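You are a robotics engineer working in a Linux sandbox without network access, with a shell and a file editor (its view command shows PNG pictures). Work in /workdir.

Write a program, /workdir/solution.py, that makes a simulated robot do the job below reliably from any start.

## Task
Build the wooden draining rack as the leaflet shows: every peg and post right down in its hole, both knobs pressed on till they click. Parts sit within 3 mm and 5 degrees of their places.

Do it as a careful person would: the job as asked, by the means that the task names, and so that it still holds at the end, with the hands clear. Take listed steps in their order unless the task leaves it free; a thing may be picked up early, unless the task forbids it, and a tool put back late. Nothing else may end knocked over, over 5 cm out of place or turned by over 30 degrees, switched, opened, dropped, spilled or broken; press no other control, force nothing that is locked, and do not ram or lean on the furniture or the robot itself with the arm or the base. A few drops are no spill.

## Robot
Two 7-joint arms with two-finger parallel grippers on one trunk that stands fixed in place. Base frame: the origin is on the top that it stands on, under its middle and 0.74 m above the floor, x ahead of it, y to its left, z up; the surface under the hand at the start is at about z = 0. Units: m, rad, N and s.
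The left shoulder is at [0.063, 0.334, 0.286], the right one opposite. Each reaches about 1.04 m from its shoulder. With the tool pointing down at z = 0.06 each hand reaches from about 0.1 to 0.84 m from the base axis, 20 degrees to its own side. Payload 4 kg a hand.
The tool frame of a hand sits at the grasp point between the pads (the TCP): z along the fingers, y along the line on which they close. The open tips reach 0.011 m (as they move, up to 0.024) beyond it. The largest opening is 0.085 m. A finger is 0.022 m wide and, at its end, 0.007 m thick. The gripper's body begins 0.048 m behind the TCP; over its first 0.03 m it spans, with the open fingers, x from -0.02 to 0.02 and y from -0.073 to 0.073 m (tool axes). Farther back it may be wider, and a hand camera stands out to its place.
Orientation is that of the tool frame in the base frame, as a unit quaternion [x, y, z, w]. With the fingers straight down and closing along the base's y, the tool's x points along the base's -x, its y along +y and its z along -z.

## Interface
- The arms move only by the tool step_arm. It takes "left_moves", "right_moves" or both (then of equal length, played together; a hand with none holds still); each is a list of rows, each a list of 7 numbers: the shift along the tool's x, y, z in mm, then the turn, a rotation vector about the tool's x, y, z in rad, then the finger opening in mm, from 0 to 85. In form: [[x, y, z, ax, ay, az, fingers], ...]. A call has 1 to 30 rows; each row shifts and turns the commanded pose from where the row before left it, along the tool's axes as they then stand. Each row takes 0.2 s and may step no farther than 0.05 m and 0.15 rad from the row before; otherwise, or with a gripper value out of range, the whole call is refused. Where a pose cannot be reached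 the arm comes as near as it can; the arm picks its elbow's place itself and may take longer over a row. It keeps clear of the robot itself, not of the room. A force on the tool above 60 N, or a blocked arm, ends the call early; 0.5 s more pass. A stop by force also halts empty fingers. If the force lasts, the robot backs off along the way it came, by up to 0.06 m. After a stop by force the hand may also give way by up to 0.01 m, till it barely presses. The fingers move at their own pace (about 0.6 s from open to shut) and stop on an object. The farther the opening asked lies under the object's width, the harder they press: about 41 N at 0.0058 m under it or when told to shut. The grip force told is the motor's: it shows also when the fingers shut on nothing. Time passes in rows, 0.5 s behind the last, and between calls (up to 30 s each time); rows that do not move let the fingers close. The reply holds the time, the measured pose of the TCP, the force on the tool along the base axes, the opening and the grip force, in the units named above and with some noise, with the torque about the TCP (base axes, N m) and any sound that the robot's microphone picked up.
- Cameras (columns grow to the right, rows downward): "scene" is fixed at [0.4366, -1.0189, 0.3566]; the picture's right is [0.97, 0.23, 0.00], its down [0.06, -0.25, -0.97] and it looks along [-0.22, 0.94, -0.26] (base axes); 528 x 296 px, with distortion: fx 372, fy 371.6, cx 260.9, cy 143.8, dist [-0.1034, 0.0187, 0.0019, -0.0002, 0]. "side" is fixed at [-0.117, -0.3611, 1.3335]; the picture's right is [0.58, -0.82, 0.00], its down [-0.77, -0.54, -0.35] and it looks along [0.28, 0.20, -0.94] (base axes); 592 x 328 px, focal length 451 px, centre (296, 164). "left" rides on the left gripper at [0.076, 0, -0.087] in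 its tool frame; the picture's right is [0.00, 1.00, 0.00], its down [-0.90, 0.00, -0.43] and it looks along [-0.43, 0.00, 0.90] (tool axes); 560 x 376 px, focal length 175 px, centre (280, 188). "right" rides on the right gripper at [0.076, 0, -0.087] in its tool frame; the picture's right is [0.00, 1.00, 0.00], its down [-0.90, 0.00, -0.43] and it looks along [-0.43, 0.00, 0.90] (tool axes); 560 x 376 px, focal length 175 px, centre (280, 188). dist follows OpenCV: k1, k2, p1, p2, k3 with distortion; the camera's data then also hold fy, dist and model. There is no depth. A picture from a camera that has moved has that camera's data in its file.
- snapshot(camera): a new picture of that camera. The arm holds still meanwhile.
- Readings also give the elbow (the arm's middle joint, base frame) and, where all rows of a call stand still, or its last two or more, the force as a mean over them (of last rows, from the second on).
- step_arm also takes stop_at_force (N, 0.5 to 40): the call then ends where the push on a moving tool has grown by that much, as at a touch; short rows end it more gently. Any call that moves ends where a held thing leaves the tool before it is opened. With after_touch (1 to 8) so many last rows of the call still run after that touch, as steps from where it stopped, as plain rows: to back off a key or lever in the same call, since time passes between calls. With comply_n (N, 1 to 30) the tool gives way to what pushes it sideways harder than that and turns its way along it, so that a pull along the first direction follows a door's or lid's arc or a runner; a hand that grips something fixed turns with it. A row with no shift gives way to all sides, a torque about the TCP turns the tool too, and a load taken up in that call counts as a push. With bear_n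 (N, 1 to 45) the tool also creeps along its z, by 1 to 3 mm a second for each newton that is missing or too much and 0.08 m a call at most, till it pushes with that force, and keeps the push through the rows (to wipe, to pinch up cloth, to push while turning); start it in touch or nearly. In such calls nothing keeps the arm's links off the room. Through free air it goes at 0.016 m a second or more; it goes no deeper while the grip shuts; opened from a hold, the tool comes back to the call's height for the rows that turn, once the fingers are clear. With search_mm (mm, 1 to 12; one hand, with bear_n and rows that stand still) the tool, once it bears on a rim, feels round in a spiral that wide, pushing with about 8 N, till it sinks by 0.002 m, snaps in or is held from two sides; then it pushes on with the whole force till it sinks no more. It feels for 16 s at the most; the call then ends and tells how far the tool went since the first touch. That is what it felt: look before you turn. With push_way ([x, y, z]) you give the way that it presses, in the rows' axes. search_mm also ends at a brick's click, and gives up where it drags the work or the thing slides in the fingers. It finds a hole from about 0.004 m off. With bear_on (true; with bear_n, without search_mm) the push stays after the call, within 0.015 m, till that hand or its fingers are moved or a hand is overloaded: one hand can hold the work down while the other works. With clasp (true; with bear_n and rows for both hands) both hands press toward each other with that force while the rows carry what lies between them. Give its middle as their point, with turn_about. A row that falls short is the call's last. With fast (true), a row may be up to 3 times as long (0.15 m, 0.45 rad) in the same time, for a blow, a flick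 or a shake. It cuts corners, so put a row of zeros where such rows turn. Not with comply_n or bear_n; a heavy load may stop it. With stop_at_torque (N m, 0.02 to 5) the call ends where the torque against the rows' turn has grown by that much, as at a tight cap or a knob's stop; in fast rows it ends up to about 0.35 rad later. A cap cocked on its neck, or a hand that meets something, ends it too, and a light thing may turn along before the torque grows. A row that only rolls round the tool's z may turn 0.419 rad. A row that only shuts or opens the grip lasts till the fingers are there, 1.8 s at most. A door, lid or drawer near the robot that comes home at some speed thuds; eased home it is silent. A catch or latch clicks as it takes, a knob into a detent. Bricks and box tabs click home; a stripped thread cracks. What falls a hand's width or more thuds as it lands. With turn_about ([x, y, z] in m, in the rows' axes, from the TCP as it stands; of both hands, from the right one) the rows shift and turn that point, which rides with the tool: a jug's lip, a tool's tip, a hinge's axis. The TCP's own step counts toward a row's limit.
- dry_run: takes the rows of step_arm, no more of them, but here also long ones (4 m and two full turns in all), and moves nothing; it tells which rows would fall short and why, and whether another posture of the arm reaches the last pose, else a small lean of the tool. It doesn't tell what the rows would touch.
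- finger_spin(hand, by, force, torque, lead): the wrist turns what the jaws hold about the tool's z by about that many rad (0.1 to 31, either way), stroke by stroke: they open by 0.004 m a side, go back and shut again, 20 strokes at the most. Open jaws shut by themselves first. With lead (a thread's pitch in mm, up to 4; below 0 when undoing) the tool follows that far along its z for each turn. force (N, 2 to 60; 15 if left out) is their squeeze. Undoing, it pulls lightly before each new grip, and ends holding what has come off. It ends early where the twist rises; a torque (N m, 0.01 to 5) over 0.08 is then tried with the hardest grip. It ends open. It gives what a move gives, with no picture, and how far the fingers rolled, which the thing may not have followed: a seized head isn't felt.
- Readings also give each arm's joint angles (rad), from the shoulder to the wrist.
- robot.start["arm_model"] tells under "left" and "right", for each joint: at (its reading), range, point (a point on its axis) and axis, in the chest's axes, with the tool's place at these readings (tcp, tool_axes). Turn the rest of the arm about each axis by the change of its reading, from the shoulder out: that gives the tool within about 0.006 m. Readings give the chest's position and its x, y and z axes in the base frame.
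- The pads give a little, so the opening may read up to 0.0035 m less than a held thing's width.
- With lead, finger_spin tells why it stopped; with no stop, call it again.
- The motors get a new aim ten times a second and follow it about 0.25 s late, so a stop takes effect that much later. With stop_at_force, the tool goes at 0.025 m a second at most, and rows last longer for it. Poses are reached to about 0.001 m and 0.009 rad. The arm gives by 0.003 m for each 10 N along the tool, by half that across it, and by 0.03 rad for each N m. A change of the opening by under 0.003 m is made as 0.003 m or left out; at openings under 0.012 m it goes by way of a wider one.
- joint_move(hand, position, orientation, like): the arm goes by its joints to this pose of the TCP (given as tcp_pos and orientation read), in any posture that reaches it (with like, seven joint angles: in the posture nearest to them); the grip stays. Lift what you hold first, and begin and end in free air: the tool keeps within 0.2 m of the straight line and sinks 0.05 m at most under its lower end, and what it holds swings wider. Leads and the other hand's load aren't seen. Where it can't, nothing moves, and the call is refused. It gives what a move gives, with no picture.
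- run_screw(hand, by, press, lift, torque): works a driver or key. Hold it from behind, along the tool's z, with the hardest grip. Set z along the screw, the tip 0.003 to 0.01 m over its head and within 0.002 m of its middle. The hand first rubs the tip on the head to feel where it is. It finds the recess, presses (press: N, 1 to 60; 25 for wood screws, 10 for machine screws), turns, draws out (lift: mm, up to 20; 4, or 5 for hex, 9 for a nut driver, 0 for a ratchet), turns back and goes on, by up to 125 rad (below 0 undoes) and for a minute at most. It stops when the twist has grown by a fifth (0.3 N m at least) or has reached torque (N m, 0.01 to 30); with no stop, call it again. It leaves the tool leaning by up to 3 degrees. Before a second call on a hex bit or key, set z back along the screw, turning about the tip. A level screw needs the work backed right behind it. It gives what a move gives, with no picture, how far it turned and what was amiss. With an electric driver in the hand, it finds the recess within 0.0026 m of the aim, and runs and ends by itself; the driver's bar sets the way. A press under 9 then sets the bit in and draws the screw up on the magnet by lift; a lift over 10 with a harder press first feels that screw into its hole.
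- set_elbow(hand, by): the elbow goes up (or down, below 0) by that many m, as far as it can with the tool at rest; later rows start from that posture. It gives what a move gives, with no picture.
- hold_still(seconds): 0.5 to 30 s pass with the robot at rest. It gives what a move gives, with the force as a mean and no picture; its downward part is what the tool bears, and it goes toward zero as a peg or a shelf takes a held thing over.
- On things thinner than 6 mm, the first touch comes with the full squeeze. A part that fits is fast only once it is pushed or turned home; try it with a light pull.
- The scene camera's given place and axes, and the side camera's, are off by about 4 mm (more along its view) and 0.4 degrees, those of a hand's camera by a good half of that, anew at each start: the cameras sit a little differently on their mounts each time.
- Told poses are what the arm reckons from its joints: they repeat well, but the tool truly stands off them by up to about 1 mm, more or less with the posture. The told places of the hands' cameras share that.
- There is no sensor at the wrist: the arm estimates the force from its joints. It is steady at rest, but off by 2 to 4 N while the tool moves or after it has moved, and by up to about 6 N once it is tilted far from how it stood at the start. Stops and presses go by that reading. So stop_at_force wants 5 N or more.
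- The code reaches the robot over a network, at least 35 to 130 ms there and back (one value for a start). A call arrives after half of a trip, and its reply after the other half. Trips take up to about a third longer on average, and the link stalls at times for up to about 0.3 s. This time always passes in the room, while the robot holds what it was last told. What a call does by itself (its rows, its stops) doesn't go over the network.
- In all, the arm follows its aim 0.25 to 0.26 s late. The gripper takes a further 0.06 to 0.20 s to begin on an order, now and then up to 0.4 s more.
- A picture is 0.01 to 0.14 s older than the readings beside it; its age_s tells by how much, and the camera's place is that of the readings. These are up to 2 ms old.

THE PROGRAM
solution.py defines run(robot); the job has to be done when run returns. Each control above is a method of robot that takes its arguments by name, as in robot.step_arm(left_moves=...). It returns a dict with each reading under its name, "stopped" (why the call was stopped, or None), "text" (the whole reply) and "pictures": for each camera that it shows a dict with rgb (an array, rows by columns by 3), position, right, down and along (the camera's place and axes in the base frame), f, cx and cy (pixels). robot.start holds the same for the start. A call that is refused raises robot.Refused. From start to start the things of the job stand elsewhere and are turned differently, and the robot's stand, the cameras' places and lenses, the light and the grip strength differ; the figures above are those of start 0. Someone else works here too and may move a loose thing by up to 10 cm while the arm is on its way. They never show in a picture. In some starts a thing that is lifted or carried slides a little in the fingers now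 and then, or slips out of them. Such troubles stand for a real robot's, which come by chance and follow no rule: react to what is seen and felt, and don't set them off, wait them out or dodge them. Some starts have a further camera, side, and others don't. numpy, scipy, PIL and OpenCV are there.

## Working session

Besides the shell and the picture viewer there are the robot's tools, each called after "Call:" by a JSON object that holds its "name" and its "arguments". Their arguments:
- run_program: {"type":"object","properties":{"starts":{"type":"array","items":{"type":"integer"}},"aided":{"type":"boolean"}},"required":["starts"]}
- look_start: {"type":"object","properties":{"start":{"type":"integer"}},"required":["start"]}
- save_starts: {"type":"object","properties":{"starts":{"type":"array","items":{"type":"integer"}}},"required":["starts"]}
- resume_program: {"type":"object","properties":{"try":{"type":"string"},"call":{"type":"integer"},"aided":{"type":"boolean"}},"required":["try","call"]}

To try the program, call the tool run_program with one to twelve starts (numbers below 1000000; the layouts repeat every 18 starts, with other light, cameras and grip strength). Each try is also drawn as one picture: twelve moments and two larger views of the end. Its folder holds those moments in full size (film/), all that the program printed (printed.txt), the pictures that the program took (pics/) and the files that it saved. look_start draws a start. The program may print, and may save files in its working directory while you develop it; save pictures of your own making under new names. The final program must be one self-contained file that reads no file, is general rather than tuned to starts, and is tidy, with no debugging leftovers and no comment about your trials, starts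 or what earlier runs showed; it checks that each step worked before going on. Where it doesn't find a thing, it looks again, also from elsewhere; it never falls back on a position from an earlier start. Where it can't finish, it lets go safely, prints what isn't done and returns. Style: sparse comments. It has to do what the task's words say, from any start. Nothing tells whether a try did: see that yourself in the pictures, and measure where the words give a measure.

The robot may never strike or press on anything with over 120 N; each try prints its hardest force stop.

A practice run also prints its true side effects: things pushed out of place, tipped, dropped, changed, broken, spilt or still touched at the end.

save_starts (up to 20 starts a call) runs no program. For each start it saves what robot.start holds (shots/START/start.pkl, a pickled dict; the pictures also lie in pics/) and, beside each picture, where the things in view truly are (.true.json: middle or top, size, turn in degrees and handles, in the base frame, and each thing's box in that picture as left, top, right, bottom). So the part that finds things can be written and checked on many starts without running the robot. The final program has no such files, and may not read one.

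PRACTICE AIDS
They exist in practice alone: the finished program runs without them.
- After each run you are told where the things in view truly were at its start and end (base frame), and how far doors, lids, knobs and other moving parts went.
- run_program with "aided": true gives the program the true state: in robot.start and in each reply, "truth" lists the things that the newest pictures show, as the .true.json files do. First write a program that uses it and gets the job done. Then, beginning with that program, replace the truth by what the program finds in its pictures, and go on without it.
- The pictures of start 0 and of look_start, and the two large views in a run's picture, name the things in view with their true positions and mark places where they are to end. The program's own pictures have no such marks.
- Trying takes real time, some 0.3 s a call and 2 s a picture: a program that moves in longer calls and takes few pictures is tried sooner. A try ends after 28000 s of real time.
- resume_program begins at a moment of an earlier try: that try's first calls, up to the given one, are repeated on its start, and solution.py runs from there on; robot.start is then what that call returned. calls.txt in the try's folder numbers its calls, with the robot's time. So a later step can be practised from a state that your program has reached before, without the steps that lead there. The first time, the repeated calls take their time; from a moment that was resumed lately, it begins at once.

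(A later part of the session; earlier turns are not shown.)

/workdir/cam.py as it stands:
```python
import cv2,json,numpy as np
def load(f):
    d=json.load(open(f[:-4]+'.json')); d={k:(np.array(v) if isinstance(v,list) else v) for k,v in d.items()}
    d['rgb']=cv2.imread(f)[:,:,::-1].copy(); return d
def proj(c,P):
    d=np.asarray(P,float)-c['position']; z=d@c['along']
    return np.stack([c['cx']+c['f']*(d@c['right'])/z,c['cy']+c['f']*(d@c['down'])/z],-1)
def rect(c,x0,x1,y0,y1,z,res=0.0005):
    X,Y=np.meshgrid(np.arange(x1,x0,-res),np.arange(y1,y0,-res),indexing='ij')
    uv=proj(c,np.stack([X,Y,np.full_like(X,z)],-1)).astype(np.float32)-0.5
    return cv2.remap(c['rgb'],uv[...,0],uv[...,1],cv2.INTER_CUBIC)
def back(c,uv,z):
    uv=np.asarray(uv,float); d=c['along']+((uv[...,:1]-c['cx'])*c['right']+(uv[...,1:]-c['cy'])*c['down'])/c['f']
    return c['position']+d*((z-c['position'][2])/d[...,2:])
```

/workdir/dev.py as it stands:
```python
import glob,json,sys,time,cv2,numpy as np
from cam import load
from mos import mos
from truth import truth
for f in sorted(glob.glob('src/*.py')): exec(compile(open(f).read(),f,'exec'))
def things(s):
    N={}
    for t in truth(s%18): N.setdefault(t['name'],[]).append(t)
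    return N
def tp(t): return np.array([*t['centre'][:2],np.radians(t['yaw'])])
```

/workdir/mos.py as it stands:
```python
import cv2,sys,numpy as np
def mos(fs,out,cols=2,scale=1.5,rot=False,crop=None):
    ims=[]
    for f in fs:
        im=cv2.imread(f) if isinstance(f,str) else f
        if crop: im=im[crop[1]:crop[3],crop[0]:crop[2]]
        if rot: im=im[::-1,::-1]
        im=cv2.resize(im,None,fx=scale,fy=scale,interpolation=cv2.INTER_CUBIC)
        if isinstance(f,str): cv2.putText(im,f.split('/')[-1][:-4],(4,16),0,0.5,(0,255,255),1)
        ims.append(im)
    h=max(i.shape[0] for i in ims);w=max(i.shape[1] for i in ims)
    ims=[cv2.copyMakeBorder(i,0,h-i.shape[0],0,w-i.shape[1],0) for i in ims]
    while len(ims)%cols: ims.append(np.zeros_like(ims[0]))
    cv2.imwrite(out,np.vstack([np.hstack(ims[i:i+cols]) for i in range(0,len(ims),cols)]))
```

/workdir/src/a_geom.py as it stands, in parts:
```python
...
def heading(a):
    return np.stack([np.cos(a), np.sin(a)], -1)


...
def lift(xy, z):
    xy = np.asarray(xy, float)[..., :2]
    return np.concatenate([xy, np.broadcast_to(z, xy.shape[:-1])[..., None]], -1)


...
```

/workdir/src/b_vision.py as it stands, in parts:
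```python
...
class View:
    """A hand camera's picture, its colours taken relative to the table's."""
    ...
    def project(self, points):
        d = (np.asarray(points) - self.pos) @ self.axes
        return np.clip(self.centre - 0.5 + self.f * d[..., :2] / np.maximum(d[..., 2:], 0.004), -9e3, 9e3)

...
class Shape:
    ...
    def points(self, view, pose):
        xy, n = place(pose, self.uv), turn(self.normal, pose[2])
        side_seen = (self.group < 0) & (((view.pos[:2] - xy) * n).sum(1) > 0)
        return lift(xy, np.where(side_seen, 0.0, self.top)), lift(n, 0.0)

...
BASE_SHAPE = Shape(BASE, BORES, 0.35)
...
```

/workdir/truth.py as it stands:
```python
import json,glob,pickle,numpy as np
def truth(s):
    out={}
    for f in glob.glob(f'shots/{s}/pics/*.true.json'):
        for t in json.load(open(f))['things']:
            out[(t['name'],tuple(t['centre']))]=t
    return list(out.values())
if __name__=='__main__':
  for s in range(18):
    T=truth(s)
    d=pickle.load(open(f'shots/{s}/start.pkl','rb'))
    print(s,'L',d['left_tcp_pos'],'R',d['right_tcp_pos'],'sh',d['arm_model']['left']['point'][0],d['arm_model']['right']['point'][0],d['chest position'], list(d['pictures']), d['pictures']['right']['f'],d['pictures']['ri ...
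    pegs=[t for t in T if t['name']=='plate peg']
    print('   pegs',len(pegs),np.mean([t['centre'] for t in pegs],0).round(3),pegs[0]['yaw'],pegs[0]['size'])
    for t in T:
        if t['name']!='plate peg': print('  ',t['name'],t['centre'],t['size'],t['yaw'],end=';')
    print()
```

```bash
cd /workdir; cat $(ls -d runs/* | tail -1)/log.txt | cut -c1-260
```

```text
r t=1.0 [371.3 -60.8 380. ] 3.14 0.00 e [-0.3  0.1  0.2] [-0. -2.  0.] F [ 0.7  0.3 -0.9] g 0.0852 0.1  
l t=2.2 [524.4 365.6 380. ] 3.14 0.00 e [-0.2  0.3  0.6] [ 2. -4.  0.] F [ 1.2  2.1 -1. ] g 0.0852 0.0  
l t=5.8 [180. 640. 400.] 3.14 0.00 e [-0.3  0.3 -0.1] [-0. -4. -2.] F [-0.5  2.8 -1.7] g 0.0852 0.1  
r t=7.6 [238. -25. 360.] 3.04 0.00 e [ 0.2  0.  -0.3] [ 2. -4.  3.] F [ 0.4 -0.3 -0.3] g 0.0852 0.2  
r t=15.1 [238. -25. 220.] -0.96 0.00 e [0.2 0.2 0.2] [-1. -2. -3.] F [ 0.3 -0.8  0.6] g 0.0852 0.0  
r t=19.0 [238. -25. 220.] 1.04 0.00 e [-0.1  0.2  0.3] [-1. -5.  0.] F [ 0.8 -0.5  0.4] g 0.0852 0.1  
r t=23.0 [238. -25. 220.] 3.04 0.00 e [ 0.4 -0.3  0.8] [ 6. -4. -3.] F [-0.2 -0.3  2.1] g 0.0852 0.1  
cal [-0.00174306  0.00017691  0.00072788 -0.00365959  0.00334019  0.00162288] [ 0.23722456 -0.02323678 -1.35835998] 0.16698529491861555
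r t=25.6 [250. 200. 280.] 3.14 0.00 e [-0.2  0.1  0.2] [-6.  4. -2.] F [-0.2 -1.7 -1.2] g 0.0852 0.0  
r t=26.6 [250. 200. 280.] 3.14 0.00 e [-0.3  0.1  0. ] [-2.  2. -2.] F [ 0.5 -2.1  0.2] g 0.0852 0.0  
10
holder [0.226      0.2238     0.20943951] [0.22539425 0.22574779 0.21410472] 0.8888888888888888
r t=34.8 [318.1 222.9 260. ] -1.36 0.00 e [-0.5  0.4 -1. ] [1. 2. 4.] F [-1.1 -1.1  1.4] g 0.0324 0.0  
r t=35.8 [318.1 222.9 210. ] -1.36 0.00 e [ 0.4  0.1 -0.3] [3. 3. 7.] F [-0.9 -1.7  1.2] g 0.0324 0.0  
holder [0.22545378 0.22568484 0.21645171] 0.7888888888888889
r t=36.8 [317.8 222.9 210.3] -1.36 0.00 e [-0.4 -0.4 -1.2] [1. 2. 6.] F [ 0.  -0.9  0.4] g 0.0324 0.0  
r t=40.7 [317.8 222.9 128. ] -1.36 0.00 e [-0.  -0.1 -1.4] [1. 2. 6.] F [-0.6 -1.2  2.1] g 0.0324 0.1  {'stop_at_force': 8}
r t=42.3 [317.8 222.9 128. ] -1.36 0.00 e [ 0.1 -0.  -0.9] [1. 2. 6.] F [-0.3 -1.1  2.5] g 0.0156 33.7  
r t=43.7 [317.8 222.9 158. ] -1.36 0.00 e [-0.   0.4 -0.7] [1. 2. 6.] F [ 0.1 -0.2 -1.4] g 0.0156 34.0  
r t=45.1 [317.8 222.9 300. ] -1.36 0.00 e [-0.3 -0.4 -0.9] [1. 2. 6.] F [-0.7 -1.1 -0.2] g 0.0156 34.1  
r t=53.7 [261.1 112.8 300. ] 3.35 0.00 e [ 0.5 -0.1 -0.4] [ 2. -4. -2.] F [ 1.5 -0.1  0.4] g 0.0156 33.9  
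r t=54.9 [261.1 112.8 185. ] 3.35 0.00 e [-0.3  0.3 -0.4] [ 2. -4. -4.] F [ 0.1 -1.   0.7] g 0.0156 33.6  
base [ 0.23671283 -0.02322321 -1.35834472] 0.8688524590163934
r t=55.9 [260.8 112.6 154.4] 3.35 0.00 e [-0.  -0.1 -0.5] [ 0. -4. -4.] F [ 0.1 -1.1  1.2] g 0.0156 34.2  
r t=56.7 [260.6 113.  152.5] 3.35 0.00 e [ 0.  -0.7 -1.1] [ 0. -4. -4.] F [ 1.3 -0.8  1.6] g 0.0156 33.9  
r t=58.6 [260.6 113.  122. ] 3.35 0.00 e [ 0.1  0.5 27. ] [ 0. -4. -4.] F [-0.5 -1.9  2. ] g 0.0156 33.9 stopped in row 6 (right hand): the force on the tool changed by as much as was asked; the commanded pose now lies on the row's line, as far along as the to
     ["stopped in row 6 (right hand): the force on the tool changed by as much as was asked; the commanded pose now lies on the row's line, as far along as the tool got"]
ZZ 0 0.02099999999999999
r t=68.7 [260.7 113.5 149. ] 3.35 0.00 e [  2.6  -2.1 -20.2] [ 9. -9.  2.] F [-0.1 -2.6  4.7] g 0.0156 33.9 stopped in row 3 (right hand): it sank and bears again, or is held from two sides; the commanded pose is now the measured one {'bear_n': 15, 'search_mm'
     ['the right tool went since the first touch: [0.0026, -0.0021, -0.0203]', 'stopped in row 3 (right hand): it sank and bears again, or is held from two sides; the commanded pose is now the measured one']
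ZZ 0 0.0007999999999999952
r t=70.0 [263.3 111.4 128.8] 3.35 0.01 e [-0.1  0.  -0.1] [6. 1. 0.] F [ 0.1 -2.   3.4] g 0.0324 0.0  
r t=71.2 [263.3 111.4 260. ] 3.35 0.01 e [-0.6 -0.6  0.2] [11. -0. -2.] F [ 1.3  0.5 -1.1] g 0.0324 0.0  
r t=72.2 [263.3 111.4 260. ] 3.35 0.01 e [-0.7 -0.6 -0.3] [6. 1. 0.] F [ 1.   0.7 -0.5] g 0.0324 0.0  
[([0.262, 0.111, 0.091], 0, [0.01, 0.171])]
r t=80.8 [308.5 267.  260. ] -1.35 0.01 e [-0.  -1.   1.2] [-0. -4. -4.] F [-1.9 -2.9  0.3] g 0.0324 0.1  
r t=81.9 [308.5 267.  210. ] -1.35 0.01 e [-0.9 -0.7  1.7] [ 1. -3. -1.] F [ 0.7 -2.1  1.2] g 0.0324 0.2  
holder [0.22545709 0.22523282 0.21347067] 0.7888888888888889
r t=82.8 [309.6 267.  208.3] -1.35 0.01 e [-0.2 -0.5  1. ] [ 1. -3. -4.] F [-0.9 -0.9  0.1] g 0.0324 0.0  
r t=86.6 [309.6 267.  128. ] -1.35 0.01 e [-0.4 -0.3  0.3] [ 1. -3. -4.] F [ 0.4 -1.1  3. ] g 0.0324 0.0  {'stop_at_force': 8}
r t=88.2 [309.6 267.  128. ] -1.35 0.01 e [-0.3 -0.2  0.8] [ 1. -3. -4.] F [-0.3 -0.7  3. ] g 0.0156 33.9  
r t=89.7 [309.6 267.  158. ] -1.35 0.01 e [ 0.2 -0.7  0.9] [ 1. -3. -4.] F [ 0.  -1.7  0.1] g 0.0156 33.6  
r t=91.2 [309.6 267.  300. ] -1.35 0.01 e [ 0.6 -1.8  0.6] [ 2. -1. -4.] F [-0.6 -0.1 -0.1] g 0.0156 33.9  
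r t=99.8 [ 314.5 -137.4  300. ] 3.35 0.01 e [-1.3 -1.6 -0.7] [ 7. -1. -2.] F [0.2 0.4 0.2] g 0.0156 33.6  
r t=101.1 [ 314.5 -137.4  185. ] 3.35 0.01 e [-0.9 -1.3 -1. ] [ 7. -3. -4.] F [-0.1 -2.1  2.3] g 0.0156 33.7  
base [ 0.23715554 -0.0229393  -1.35833742] 0.8852459016393442
r t=102.1 [ 315.9 -135.8  155. ] 3.35 0.01 e [-1.5 -0.7 -0.9] [ 5. -1. -4.] F [ 0.1 -1.   1.5] g 0.0156 33.3  
r t=102.9 [ 316.5 -136.4  152.9] 3.35 0.01 e [-0.7 -0.9 -0.8] [ 7. -3. -4.] F [-1.   0.1  2.5] g 0.0156 33.7  
r t=104.6 [ 316.5 -136.4  122. ] 3.35 0.01 e [-0.3 -0.5 28.8] [ 7. -1. -4.] F [-1.4  0.   2.1] g 0.0156 33.6 stopped in row 5 (right hand): the force on the tool changed by as much as was asked; the commanded pose now lies on the row's line, as far along as th
     ["stopped in row 5 (right hand): the force on the tool changed by as much as was asked; the commanded pose now lies on the row's line, as far along as the tool got"]
ZZ 1 0.022799999999999987
r t=114.6 [ 316.2 -136.9  150.8] 3.35 0.02 e [  4.9  -0.6 -20. ] [  3. -11.   2.] F [-1.5 -1.8  2.6] g 0.0156 33.6 stopped in row 3 (right hand): it sank and bears again, or is held from two sides; the commanded pose is now the measured one {'bear_n': 15, 'sea
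     ['the right tool went since the first touch: [0.0057, -0.0008, -0.0201]', 'stopped in row 3 (right hand): it sank and bears again, or is held from two sides; the commanded pose is now the measured one']
ZZ 1 0.002799999999999997
r t=115.9 [ 321.1 -137.5  130.8] 3.35 0.03 e [ 0.   0.  -0.1] [1. 0. 0.] F [-0.8 -1.4  1. ] g 0.0324 0.1  
r t=117.1 [ 321.1 -137.5  260. ] 3.35 0.03 e [-0.7  0.4 -0.9] [ 3. -2.  2.] F [ 0.5 -0.7 -0.3] g 0.0324 0.1  
r t=118.1 [ 321.1 -137.5  260. ] 3.35 0.03 e [-0.6  0.4 -1. ] [1. 0. 0.] F [ 0.9 -0.9 -0.4] g 0.0324 0.1  
[([0.316, -0.138, 0.091], 0, [0.01, 0.171])]
r t=126.8 [274.2 212.8 260. ] -1.36 0.03 e [-0.   0.7 -0.2] [ 0. -0. -1.] F [-0.2 -2.2  2.1] g 0.0324 0.0  
r t=128.0 [274.2 212.8 150. ] -1.36 0.03 e [-0.   0.6 -1.2] [-0.  3.  2.] F [-0.2  0.   1.3] g 0.0324 0.0  
holder [0.22552171 0.2246823  0.21466802] 0.8421052631578947
r t=128.9 [274.3 211.7 151.2] -1.36 0.03 e [ 0.4  0.  -1.2] [-0.  3.  2.] F [-0.5  0.2 -0.2] g 0.0324 0.0  
r t=131.6 [274.3 211.7 100. ] -1.36 0.03 e [ 0.3 -0.4 -1.8] [-2.  4.  2.] F [-0.1 -0.8  0.8] g 0.0324 0.1  {'stop_at_force': 8}
r t=133.2 [274.3 211.7 100. ] -1.36 0.03 e [ 0.4 -0.3 -1.4] [1. 1. 2.] F [ 0.1 -0.7  1.2] g 0.0115 33.7  
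r t=134.6 [274.3 211.7 130. ] -1.36 0.03 e [-0.2  0.8 -0.2] [1. 1. 2.] F [-0.4 -0.9  0. ] g 0.0115 33.8  
r t=136.0 [274.3 211.7 300. ] -1.36 0.03 e [-0.3 -0.4 -0.2] [ 1.  1. -1.] F [ 0.5  1.3 -0.7] g 0.0115 34.0  
r t=144.6 [224.6  92.  300. ] 3.35 0.03 e [-0.5 -0.  -0.9] [-1. -2.  0.] F [-0.3 -0.1  1.3] g 0.0115 34.0  
r t=146.1 [224.6  92.  157. ] 3.35 0.03 e [-0.3  0.4 -0.8] [-1. -2.  0.] F [-0.3 -1.7  1.8] g 0.0115 33.7  
base [ 0.23668449 -0.02330859 -1.35928061] 0.8976608187134503
r t=147.0 [224.6  91.3 126.8] 3.35 0.03 e [ 0.3  0.7 -0.6] [-3. -2. -2.] F [ 0.8 -2.3  1.5] g 0.0115 33.7  
r t=147.8 [224.   90.9 124.6] 3.35 0.03 e [ 0.   0.6 -0.8] [-3. -2. -2.] F [-0.5 -0.2  0. ] g 0.0115 33.8  
r t=149.7 [224.   90.9  94. ] 3.35 0.03 e [ 0.4  0.6 25.7] [-3. -2. -2.] F [ 0.2 -1.8  1.4] g 0.0115 33.2 stopped in row 5 (right hand): the force on the tool changed by as much as was asked; the commanded pose now lies on the row's line, as far along as the t
     ["stopped in row 5 (right hand): the force on the tool changed by as much as was asked; the commanded pose now lies on the row's line, as far along as the tool got"]
ZZ 2 0.019699999999999995
r t=154.6 [224.4  91.5 119.7] 3.35 0.03 e [ -0.7   0.2 -19. ] [-15.  -2.   8.] F [ 0.1 -1.   2.7] g 0.0115 33.7 stopped in row 3 (right hand): it sank and bears again, or is held from two sides; the commanded pose is now the measured one {'bear_n': 15, 'search
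     ['the right tool went since the first touch: [-0.0005, 0.0, -0.019]', 'stopped in row 3 (right hand): it sank and bears again, or is held from two sides; the commanded pose is now the measured one']
ZZ 2 0.0006999999999999923
r t=156.0 [223.7  91.7 100.7] 3.36 0.03 e [ 0.1 -0.4  0. ] [-1.  2. -2.] F [-0.2  0.7  1.6] g 0.0324 0.1  
r t=157.4 [223.7  91.7 260. ] 3.36 0.03 e [ 0.3 -0.8 -0.2] [ 5. -3. -6.] F [ 0.6 -3.2  0.2] g 0.0324 0.0  
r t=158.3 [223.7  91.7 260. ] 3.36 0.03 e [ 0.2 -0.9 -0.7] [ 1. -2. -8.] F [ 0.5 -3.   0.3] g 0.0324 0.1  
[([0.225, 0.091, 0.058], 0, [0.01, 0.105])]
r t=167.0 [264.7 256.3 260. ] -1.36 0.03 e [ 1.  -0.8 -0.6] [ 1.  1. -5.] F [ 0.8 -0.2  2.3] g 0.0324 0.0  
r t=168.2 [264.7 256.3 150. ] -1.36 0.03 e [0.7 0.  0.9] [ 4.  2. -2.] F [0.3 0.  2. ] g 0.0324 0.0  
holder [0.22568703 0.22428834 0.21508293] 0.8666666666666667
r t=169.1 [264.1 255.8 149.1] -1.36 0.03 e [ 0.4 -0.4 -0.3] [ 1.  4. -2.] F [ 0.2  0.1 -0.2] g 0.0324 0.1  
r t=171.7 [264.1 255.8 100. ] -1.36 0.03 e [ 0.7 -0.3 -0.1] [ 1.  4. -2.] F [ 0.3 -1.1  2.5] g 0.0324 0.0  {'stop_at_force': 8}
r t=173.3 [264.1 255.8 100. ] -1.36 0.03 e [ 0.8 -0.3  0.2] [ 2.  3. -2.] F [ 0.3 -1.   2.4] g 0.0115 33.7  
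r t=174.7 [264.1 255.8 130. ] -1.36 0.03 e [ 1.  -0.   0.6] [ 2.  3. -2.] F [-1.8 -2.  -0.6] g 0.0115 33.9  
r t=176.1 [264.1 255.8 300. ] -1.36 0.03 e [ 0.9 -1.9  0.9] [ 2.  3. -4.] F [-0.7 -0.2  0.5] g 0.0115 33.9  
r t=184.7 [232.7  52.5 300. ] 3.35 0.03 e [ 0.2 -0.7 -0.2] [ 5.  1. -7.] F [ 1.1 -1.   0.7] g 0.0115 33.1  
r t=186.1 [232.7  52.5 157. ] 3.35 0.03 e [-0.2 -0.5 -0.3] [ 5. -1. -7.] F [-0.2  0.1  1.6] g 0.0115 34.1  
base [ 0.23699447 -0.02332164 -1.35854067] 0.8305084745762712
r t=187.1 [233.1  54.1 126.3] 3.35 0.03 e [-0.2  0.4 -1.1] [ 3.  1. -7.] F [ 0.3 -0.1  1.3] g 0.0115 33.7  
r t=187.9 [233.1  53.1 125.1] 3.35 0.03 e [ 0.5  0.1 -0.5] [ 3.  1. -9.] F [-0.5 -0.5  2.1] g 0.0115 34.2  
r t=189.7 [233.1  53.1  94. ] 3.35 0.03 e [ 0.3  0.4 28.3] [ 3.  1. -9.] F [0.3 0.6 1.8] g 0.0115 33.7 stopped in row 5 (right hand): the force on the tool changed by as much as was asked; the commanded pose now lies on the row's line, as far along as the tool
     ["stopped in row 5 (right hand): the force on the tool changed by as much as was asked; the commanded pose now lies on the row's line, as far along as the tool got"]
ZZ 3 0.0223
r t=196.5 [233.4  53.5 122.3] 3.34 0.03 e [  1.4  -2.9 -20.3] [ 10. -13.   2.] F [-0.3 -0.5  3.1] g 0.0115 34.5 stopped in row 3 (right hand): it sank and bears again, or is held from two sides; the commanded pose is now the measured one {'bear_n': 15, 'search
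     ['the right tool went since the first touch: [0.0015, -0.0029, -0.0202]', 'stopped in row 3 (right hand): it sank and bears again, or is held from two sides; the commanded pose is now the measured one']
ZZ 3 0.001999999999999988
r t=197.9 [234.8  50.6 102. ] 3.35 0.04 e [ 0.   0.  -0.1] [ 6.  1. -0.] F [ 0.1 -0.3  1.8] g 0.0324 0.1  
r t=199.5 [234.8  50.6 260. ] 3.35 0.04 e [-0.2  0.2  0.5] [-2. -1. -0.] F [-0.2 -1.   1.4] g 0.0324 0.0  
r t=200.4 [234.8  50.6 260. ] 3.35 0.04 e [-0.1  0.3  0.2] [-4. -2. -0.] F [-0.1 -1.   1.4] g 0.0324 0.1  
[([0.234, 0.051, 0.058], 0, [0.01, 0.105])]
r t=209.0 [230.5 202.3 260. ] -1.36 0.04 e [-0.1 -0.1  0.4] [ 3. -2.  0.] F [ 0.9 -2.5  0.7] g 0.0324 0.0  
r t=210.2 [230.5 202.3 150. ] -1.36 0.04 e [0.5 0.1 1.2] [4. 0. 2.] F [-1.4 -0.8  0.4] g 0.0324 0.0  
holder [0.22532804 0.22484679 0.21416978] 0.9230769230769231
r t=211.2 [229.6 202.8 148.8] -1.36 0.04 e [-0.4 -0.2  0.6] [ 3. -2.  3.] F [-0.3 -0.6  0.9] g 0.0324 0.1  
r t=213.8 [229.6 202.8 100. ] -1.36 0.04 e [-0.4  0.1 -0.3] [ 3. -2.  0.] F [-0.7 -1.   3. ] g 0.0324 0.1  {'stop_at_force': 8}
r t=215.4 [229.6 202.8 100. ] -1.36 0.04 e [-0.1  0.   0.9] [ 3. -2.  0.] F [-0.7 -0.7  2.5] g 0.0115 33.4  
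r t=216.8 [229.6 202.8 130. ] -1.36 0.04 e [0.2 0.  0.9] [-0. -2.  0.] F [ 0.1 -1.4  0.2] g 0.0115 33.4  
r t=218.9 [229.6 202.8 300. ] -1.36 0.04 e [-0.5  0.6 -0.4] [-0. -2.  0.] F [ 0.4 -1.2  0.6] g 0.0115 34.4  
r t=228.3 [241.4  13.4 300. ] 3.35 0.04 e [0.8 0.5 0.4] [-1.  1.  2.] F [ 0.5 -2.1  0.2] g 0.0115 34.2  
r t=229.7 [241.4  13.4 157. ] 3.35 0.04 e [0.6 0.7 0. ] [-0. -1.  2.] F [-0.2 -1.3  1.7] g 0.0115 33.4  
base [ 0.23657547 -0.02336468 -1.35837235] 0.7746478873239436
r t=230.7 [240.3  14.7 126. ] 3.35 0.04 e [1.3 0.4 0.2] [-0. -1.  2.] F [1.4 0.  0.8] g 0.0115 33.9  
r t=231.5 [239.6  15.  123.8] 3.35 0.04 e [0.8 0.4 0.4] [-1.  1.  2.] F [ 0.2 -2.3  0.6] g 0.0115 33.4  
r t=233.1 [239.6  15.   94. ] 3.35 0.04 e [ 0.8  0.5 28.7] [-1.  1.  2.] F [-1.3 -0.6  1.7] g 0.0115 33.8 stopped in row 4 (right hand): the force on the tool changed by as much as was asked; the commanded pose now lies on the row's line, as far along as the t
     ["stopped in row 4 (right hand): the force on the tool changed by as much as was asked; the commanded pose now lies on the row's line, as far along as the tool got"]
ZZ 4 0.022699999999999998
r t=250.1 [240.4  15.5 122.7] 3.36 0.04 e [ 0.3  5.5 -0.9] [-3. -0.  2.] F [-2.2 -2.  10. ] g 0.0115 33.4  {'bear_n': 15, 'search_mm': 5}
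     ['the right tool went since the first touch: [0.0002, 0.0053, -0.0012]']
ZZ 4 0.0218
r t=251.8 [240.7  21.  121.8] 3.36 0.04 e [-0.3  0.8 -3.4] [-2. -1. -2.] F [-0.9 -2.   3.5] g 0.0324 0.0  
r t=253.2 [240.7  21.  260. ] 3.36 0.04 e [-0.8 -0.4 -3. ] [ 6. -4. -2.] F [ 0.1 -1.2 -0.1] g 0.0324 0.0  
r t=254.2 [240.7  21.  260. ] 3.36 0.04 e [-0.9 -0.2 -3.5] [ 4. -2.  0.] F [ 0.  -1.1 -0.4] g 0.0324 0.0  
[([0.239, 0.02, 0.078], 0, [0.03, 0.125])]
r t=262.9 [220.5 246.8 260. ] -1.36 0.04 e [-0.7 -0.1 -2.8] [-0. -3.  1.] F [-0.1 -1.4  1.3] g 0.0324 0.0  
r t=264.1 [220.5 246.8 150. ] -1.36 0.04 e [-0.5  0.5 -1.8] [ 2. -3.  6.] F [-0.4 -2.   1.1] g 0.0324 0.0  
holder [0.22529323 0.22449115 0.21378486] 0.9
r t=265.0 [221.1 246.  151.8] -1.36 0.04 e [-1.1  0.8 -2.8] [ 2. -3.  6.] F [-0.1 -1.3  1.4] g 0.0324 0.0  
r t=267.7 [221.1 246.  100. ] -1.36 0.04 e [-1.   0.8 -2.7] [ 2. -0.  6.] F [-0.3 -2.   1.2] g 0.0324 0.1  {'stop_at_force': 8}
r t=269.3 [221.1 246.  100. ] -1.36 0.04 e [-0.8  0.9 -2.4] [ 2. -3.  6.] F [-0.7 -2.   1.6] g 0.0115 34.0  
r t=270.7 [221.1 246.  130. ] -1.36 0.04 e [-0.6  0.4 -1.9] [ 2. -3.  4.] F [ 0.9 -1.9  0.3] g 0.0115 33.5  
r t=272.1 [221.1 246.  300. ] -1.36 0.04 e [-1.  -1.  -2.2] [ 2. -3.  4.] F [-0.6 -1.6  1. ] g 0.0115 33.9  
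r t=280.7 [249.4 -25.7 300. ] 3.35 0.04 e [ 0.9  0.  -4. ] [6. 0. 2.] F [-0.3  1.2  0. ] g 0.0115 34.1  
r t=282.3 [249.4 -25.7 157. ] 3.36 0.04 e [-1.  -0.7  0.2] [-5. -2.  8.] F [-0.6 -1.7  0.9] g 0.0115 33.6  
base [ 0.23705609 -0.02310135 -1.35781864] 0.7380281690140845
r t=283.2 [250.8 -21.8 125.8] 3.36 0.04 e [-0.6 -0.7  0.2] [-5. -2.  6.] F [ 0.1 -0.9  2.4] g 0.0115 34.2  
r t=284.1 [250.4 -21.7 123.8] 3.36 0.04 e [-0.3 -0.9  0.3] [-5. -2.  6.] F [ 0.1 -0.7  2.5] g 0.0115 34.0  
r t=286.0 [250.4 -21.7  94. ] 3.36 0.04 e [-0.3 -0.5 25.7] [-5. -2.  6.] F [-1.4 -2.1  3.5] g 0.0115 34.0 stopped in row 6 (right hand): the force on the tool changed by as much as was asked; the commanded pose now lies on the row's line, as far along as the t
     ["stopped in row 6 (right hand): the force on the tool changed by as much as was asked; the commanded pose now lies on the row's line, as far along as the tool got"]
ZZ 5 0.019699999999999995
r t=296.7 [250.1 -22.2 119.7] 3.36 0.04 e [  2.9  -5.4 -20.6] [16. -9. -8.] F [-0.2 -2.3  2.8] g 0.0115 33.9 stopped in row 3 (right hand): it sank and bears again, or is held from two sides; the commanded pose is now the measured one {'bear_n': 15, 'search_mm
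     ['the right tool went since the first touch: [0.0025, -0.005, -0.0205]', 'stopped in row 3 (right hand): it sank and bears again, or is held from two sides; the commanded pose is now the measured one']
ZZ 5 -0.0009000000000000119
r t=298.1 [253.  -27.6  99.1] 3.35 0.06 e [ 0.   0.2 -0.1] [ 6.  0. -0.] F [ 0.  -2.3  1.2] g 0.0324 0.0  
r t=299.5 [253.  -27.6 260. ] 3.35 0.06 e [-0.7 -0.4  0.4] [ 8. -2. -0.] F [ 0.3 -1.9 -0.7] g 0.0324 0.1  
r t=300.4 [253.  -27.6 260. ] 3.35 0.06 e [-0.7 -0.5 -0.2] [ 6.  0. -0.] F [ 1.  -1.9 -0.9] g 0.0324 0.1  
[([0.251, -0.027, 0.058], 0, [0.01, 0.105])]
```

```bash
cd /workdir; cat > t2.py <<'E'
from dev import *
d='runs/008_start22'
fs=sorted(glob.glob(d+'/pics/*right.png'))[5:]
m=np.array([-0.00174306,0.00017691,0.00072788,-0.00365959,0.00334019,0.00162288])
b=np.array([0.23671283,-0.02322321,-1.35834472])
out=[]
for i in (0,1,2):
  for k in (1,2,3):
    f=fs[i*6+k]; c=load(f); v=View(c,0.012,m)
    K=5;x0,y0=245,95
    im=cv2.resize(c['rgb'][y0:y0+150,x0:x0+70,::-1],None,fx=K,fy=K,interpolation=cv2.INTER_CUBIC)
    def dr(P,col):
        for u in v.project(P): cv2.circle(im,tuple(np.round((u-[x0,y0]+0.5)*K-0.5).astype(int)),1,col,-1)
    r=0.008 if i<2 else 0.006; hang=0.12 if i<2 else 0.092
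    ring=heading(np.arange(24)*np.pi/12)
    dr(lift(ring*r,hang)@v.tool_axes.T+v.tool,(0,255,0))
    dr(lift(ring*(0.005 if i<2 else r),hang-(0.161 if i<2 else 0.095))@v.tool_axes.T+v.tool,(0,255,0))
    dr(BASE_SHAPE.points(v,b)[0],(0,0,255))
    out.append(im)
mos(out[:6],'viz/a.png',6,0.85)
mos([fs[2],fs[14],fs[-1],fs[0]],'viz/b.png',2,1.5)
E
python3 t2.py
```

```text
(no output)
```

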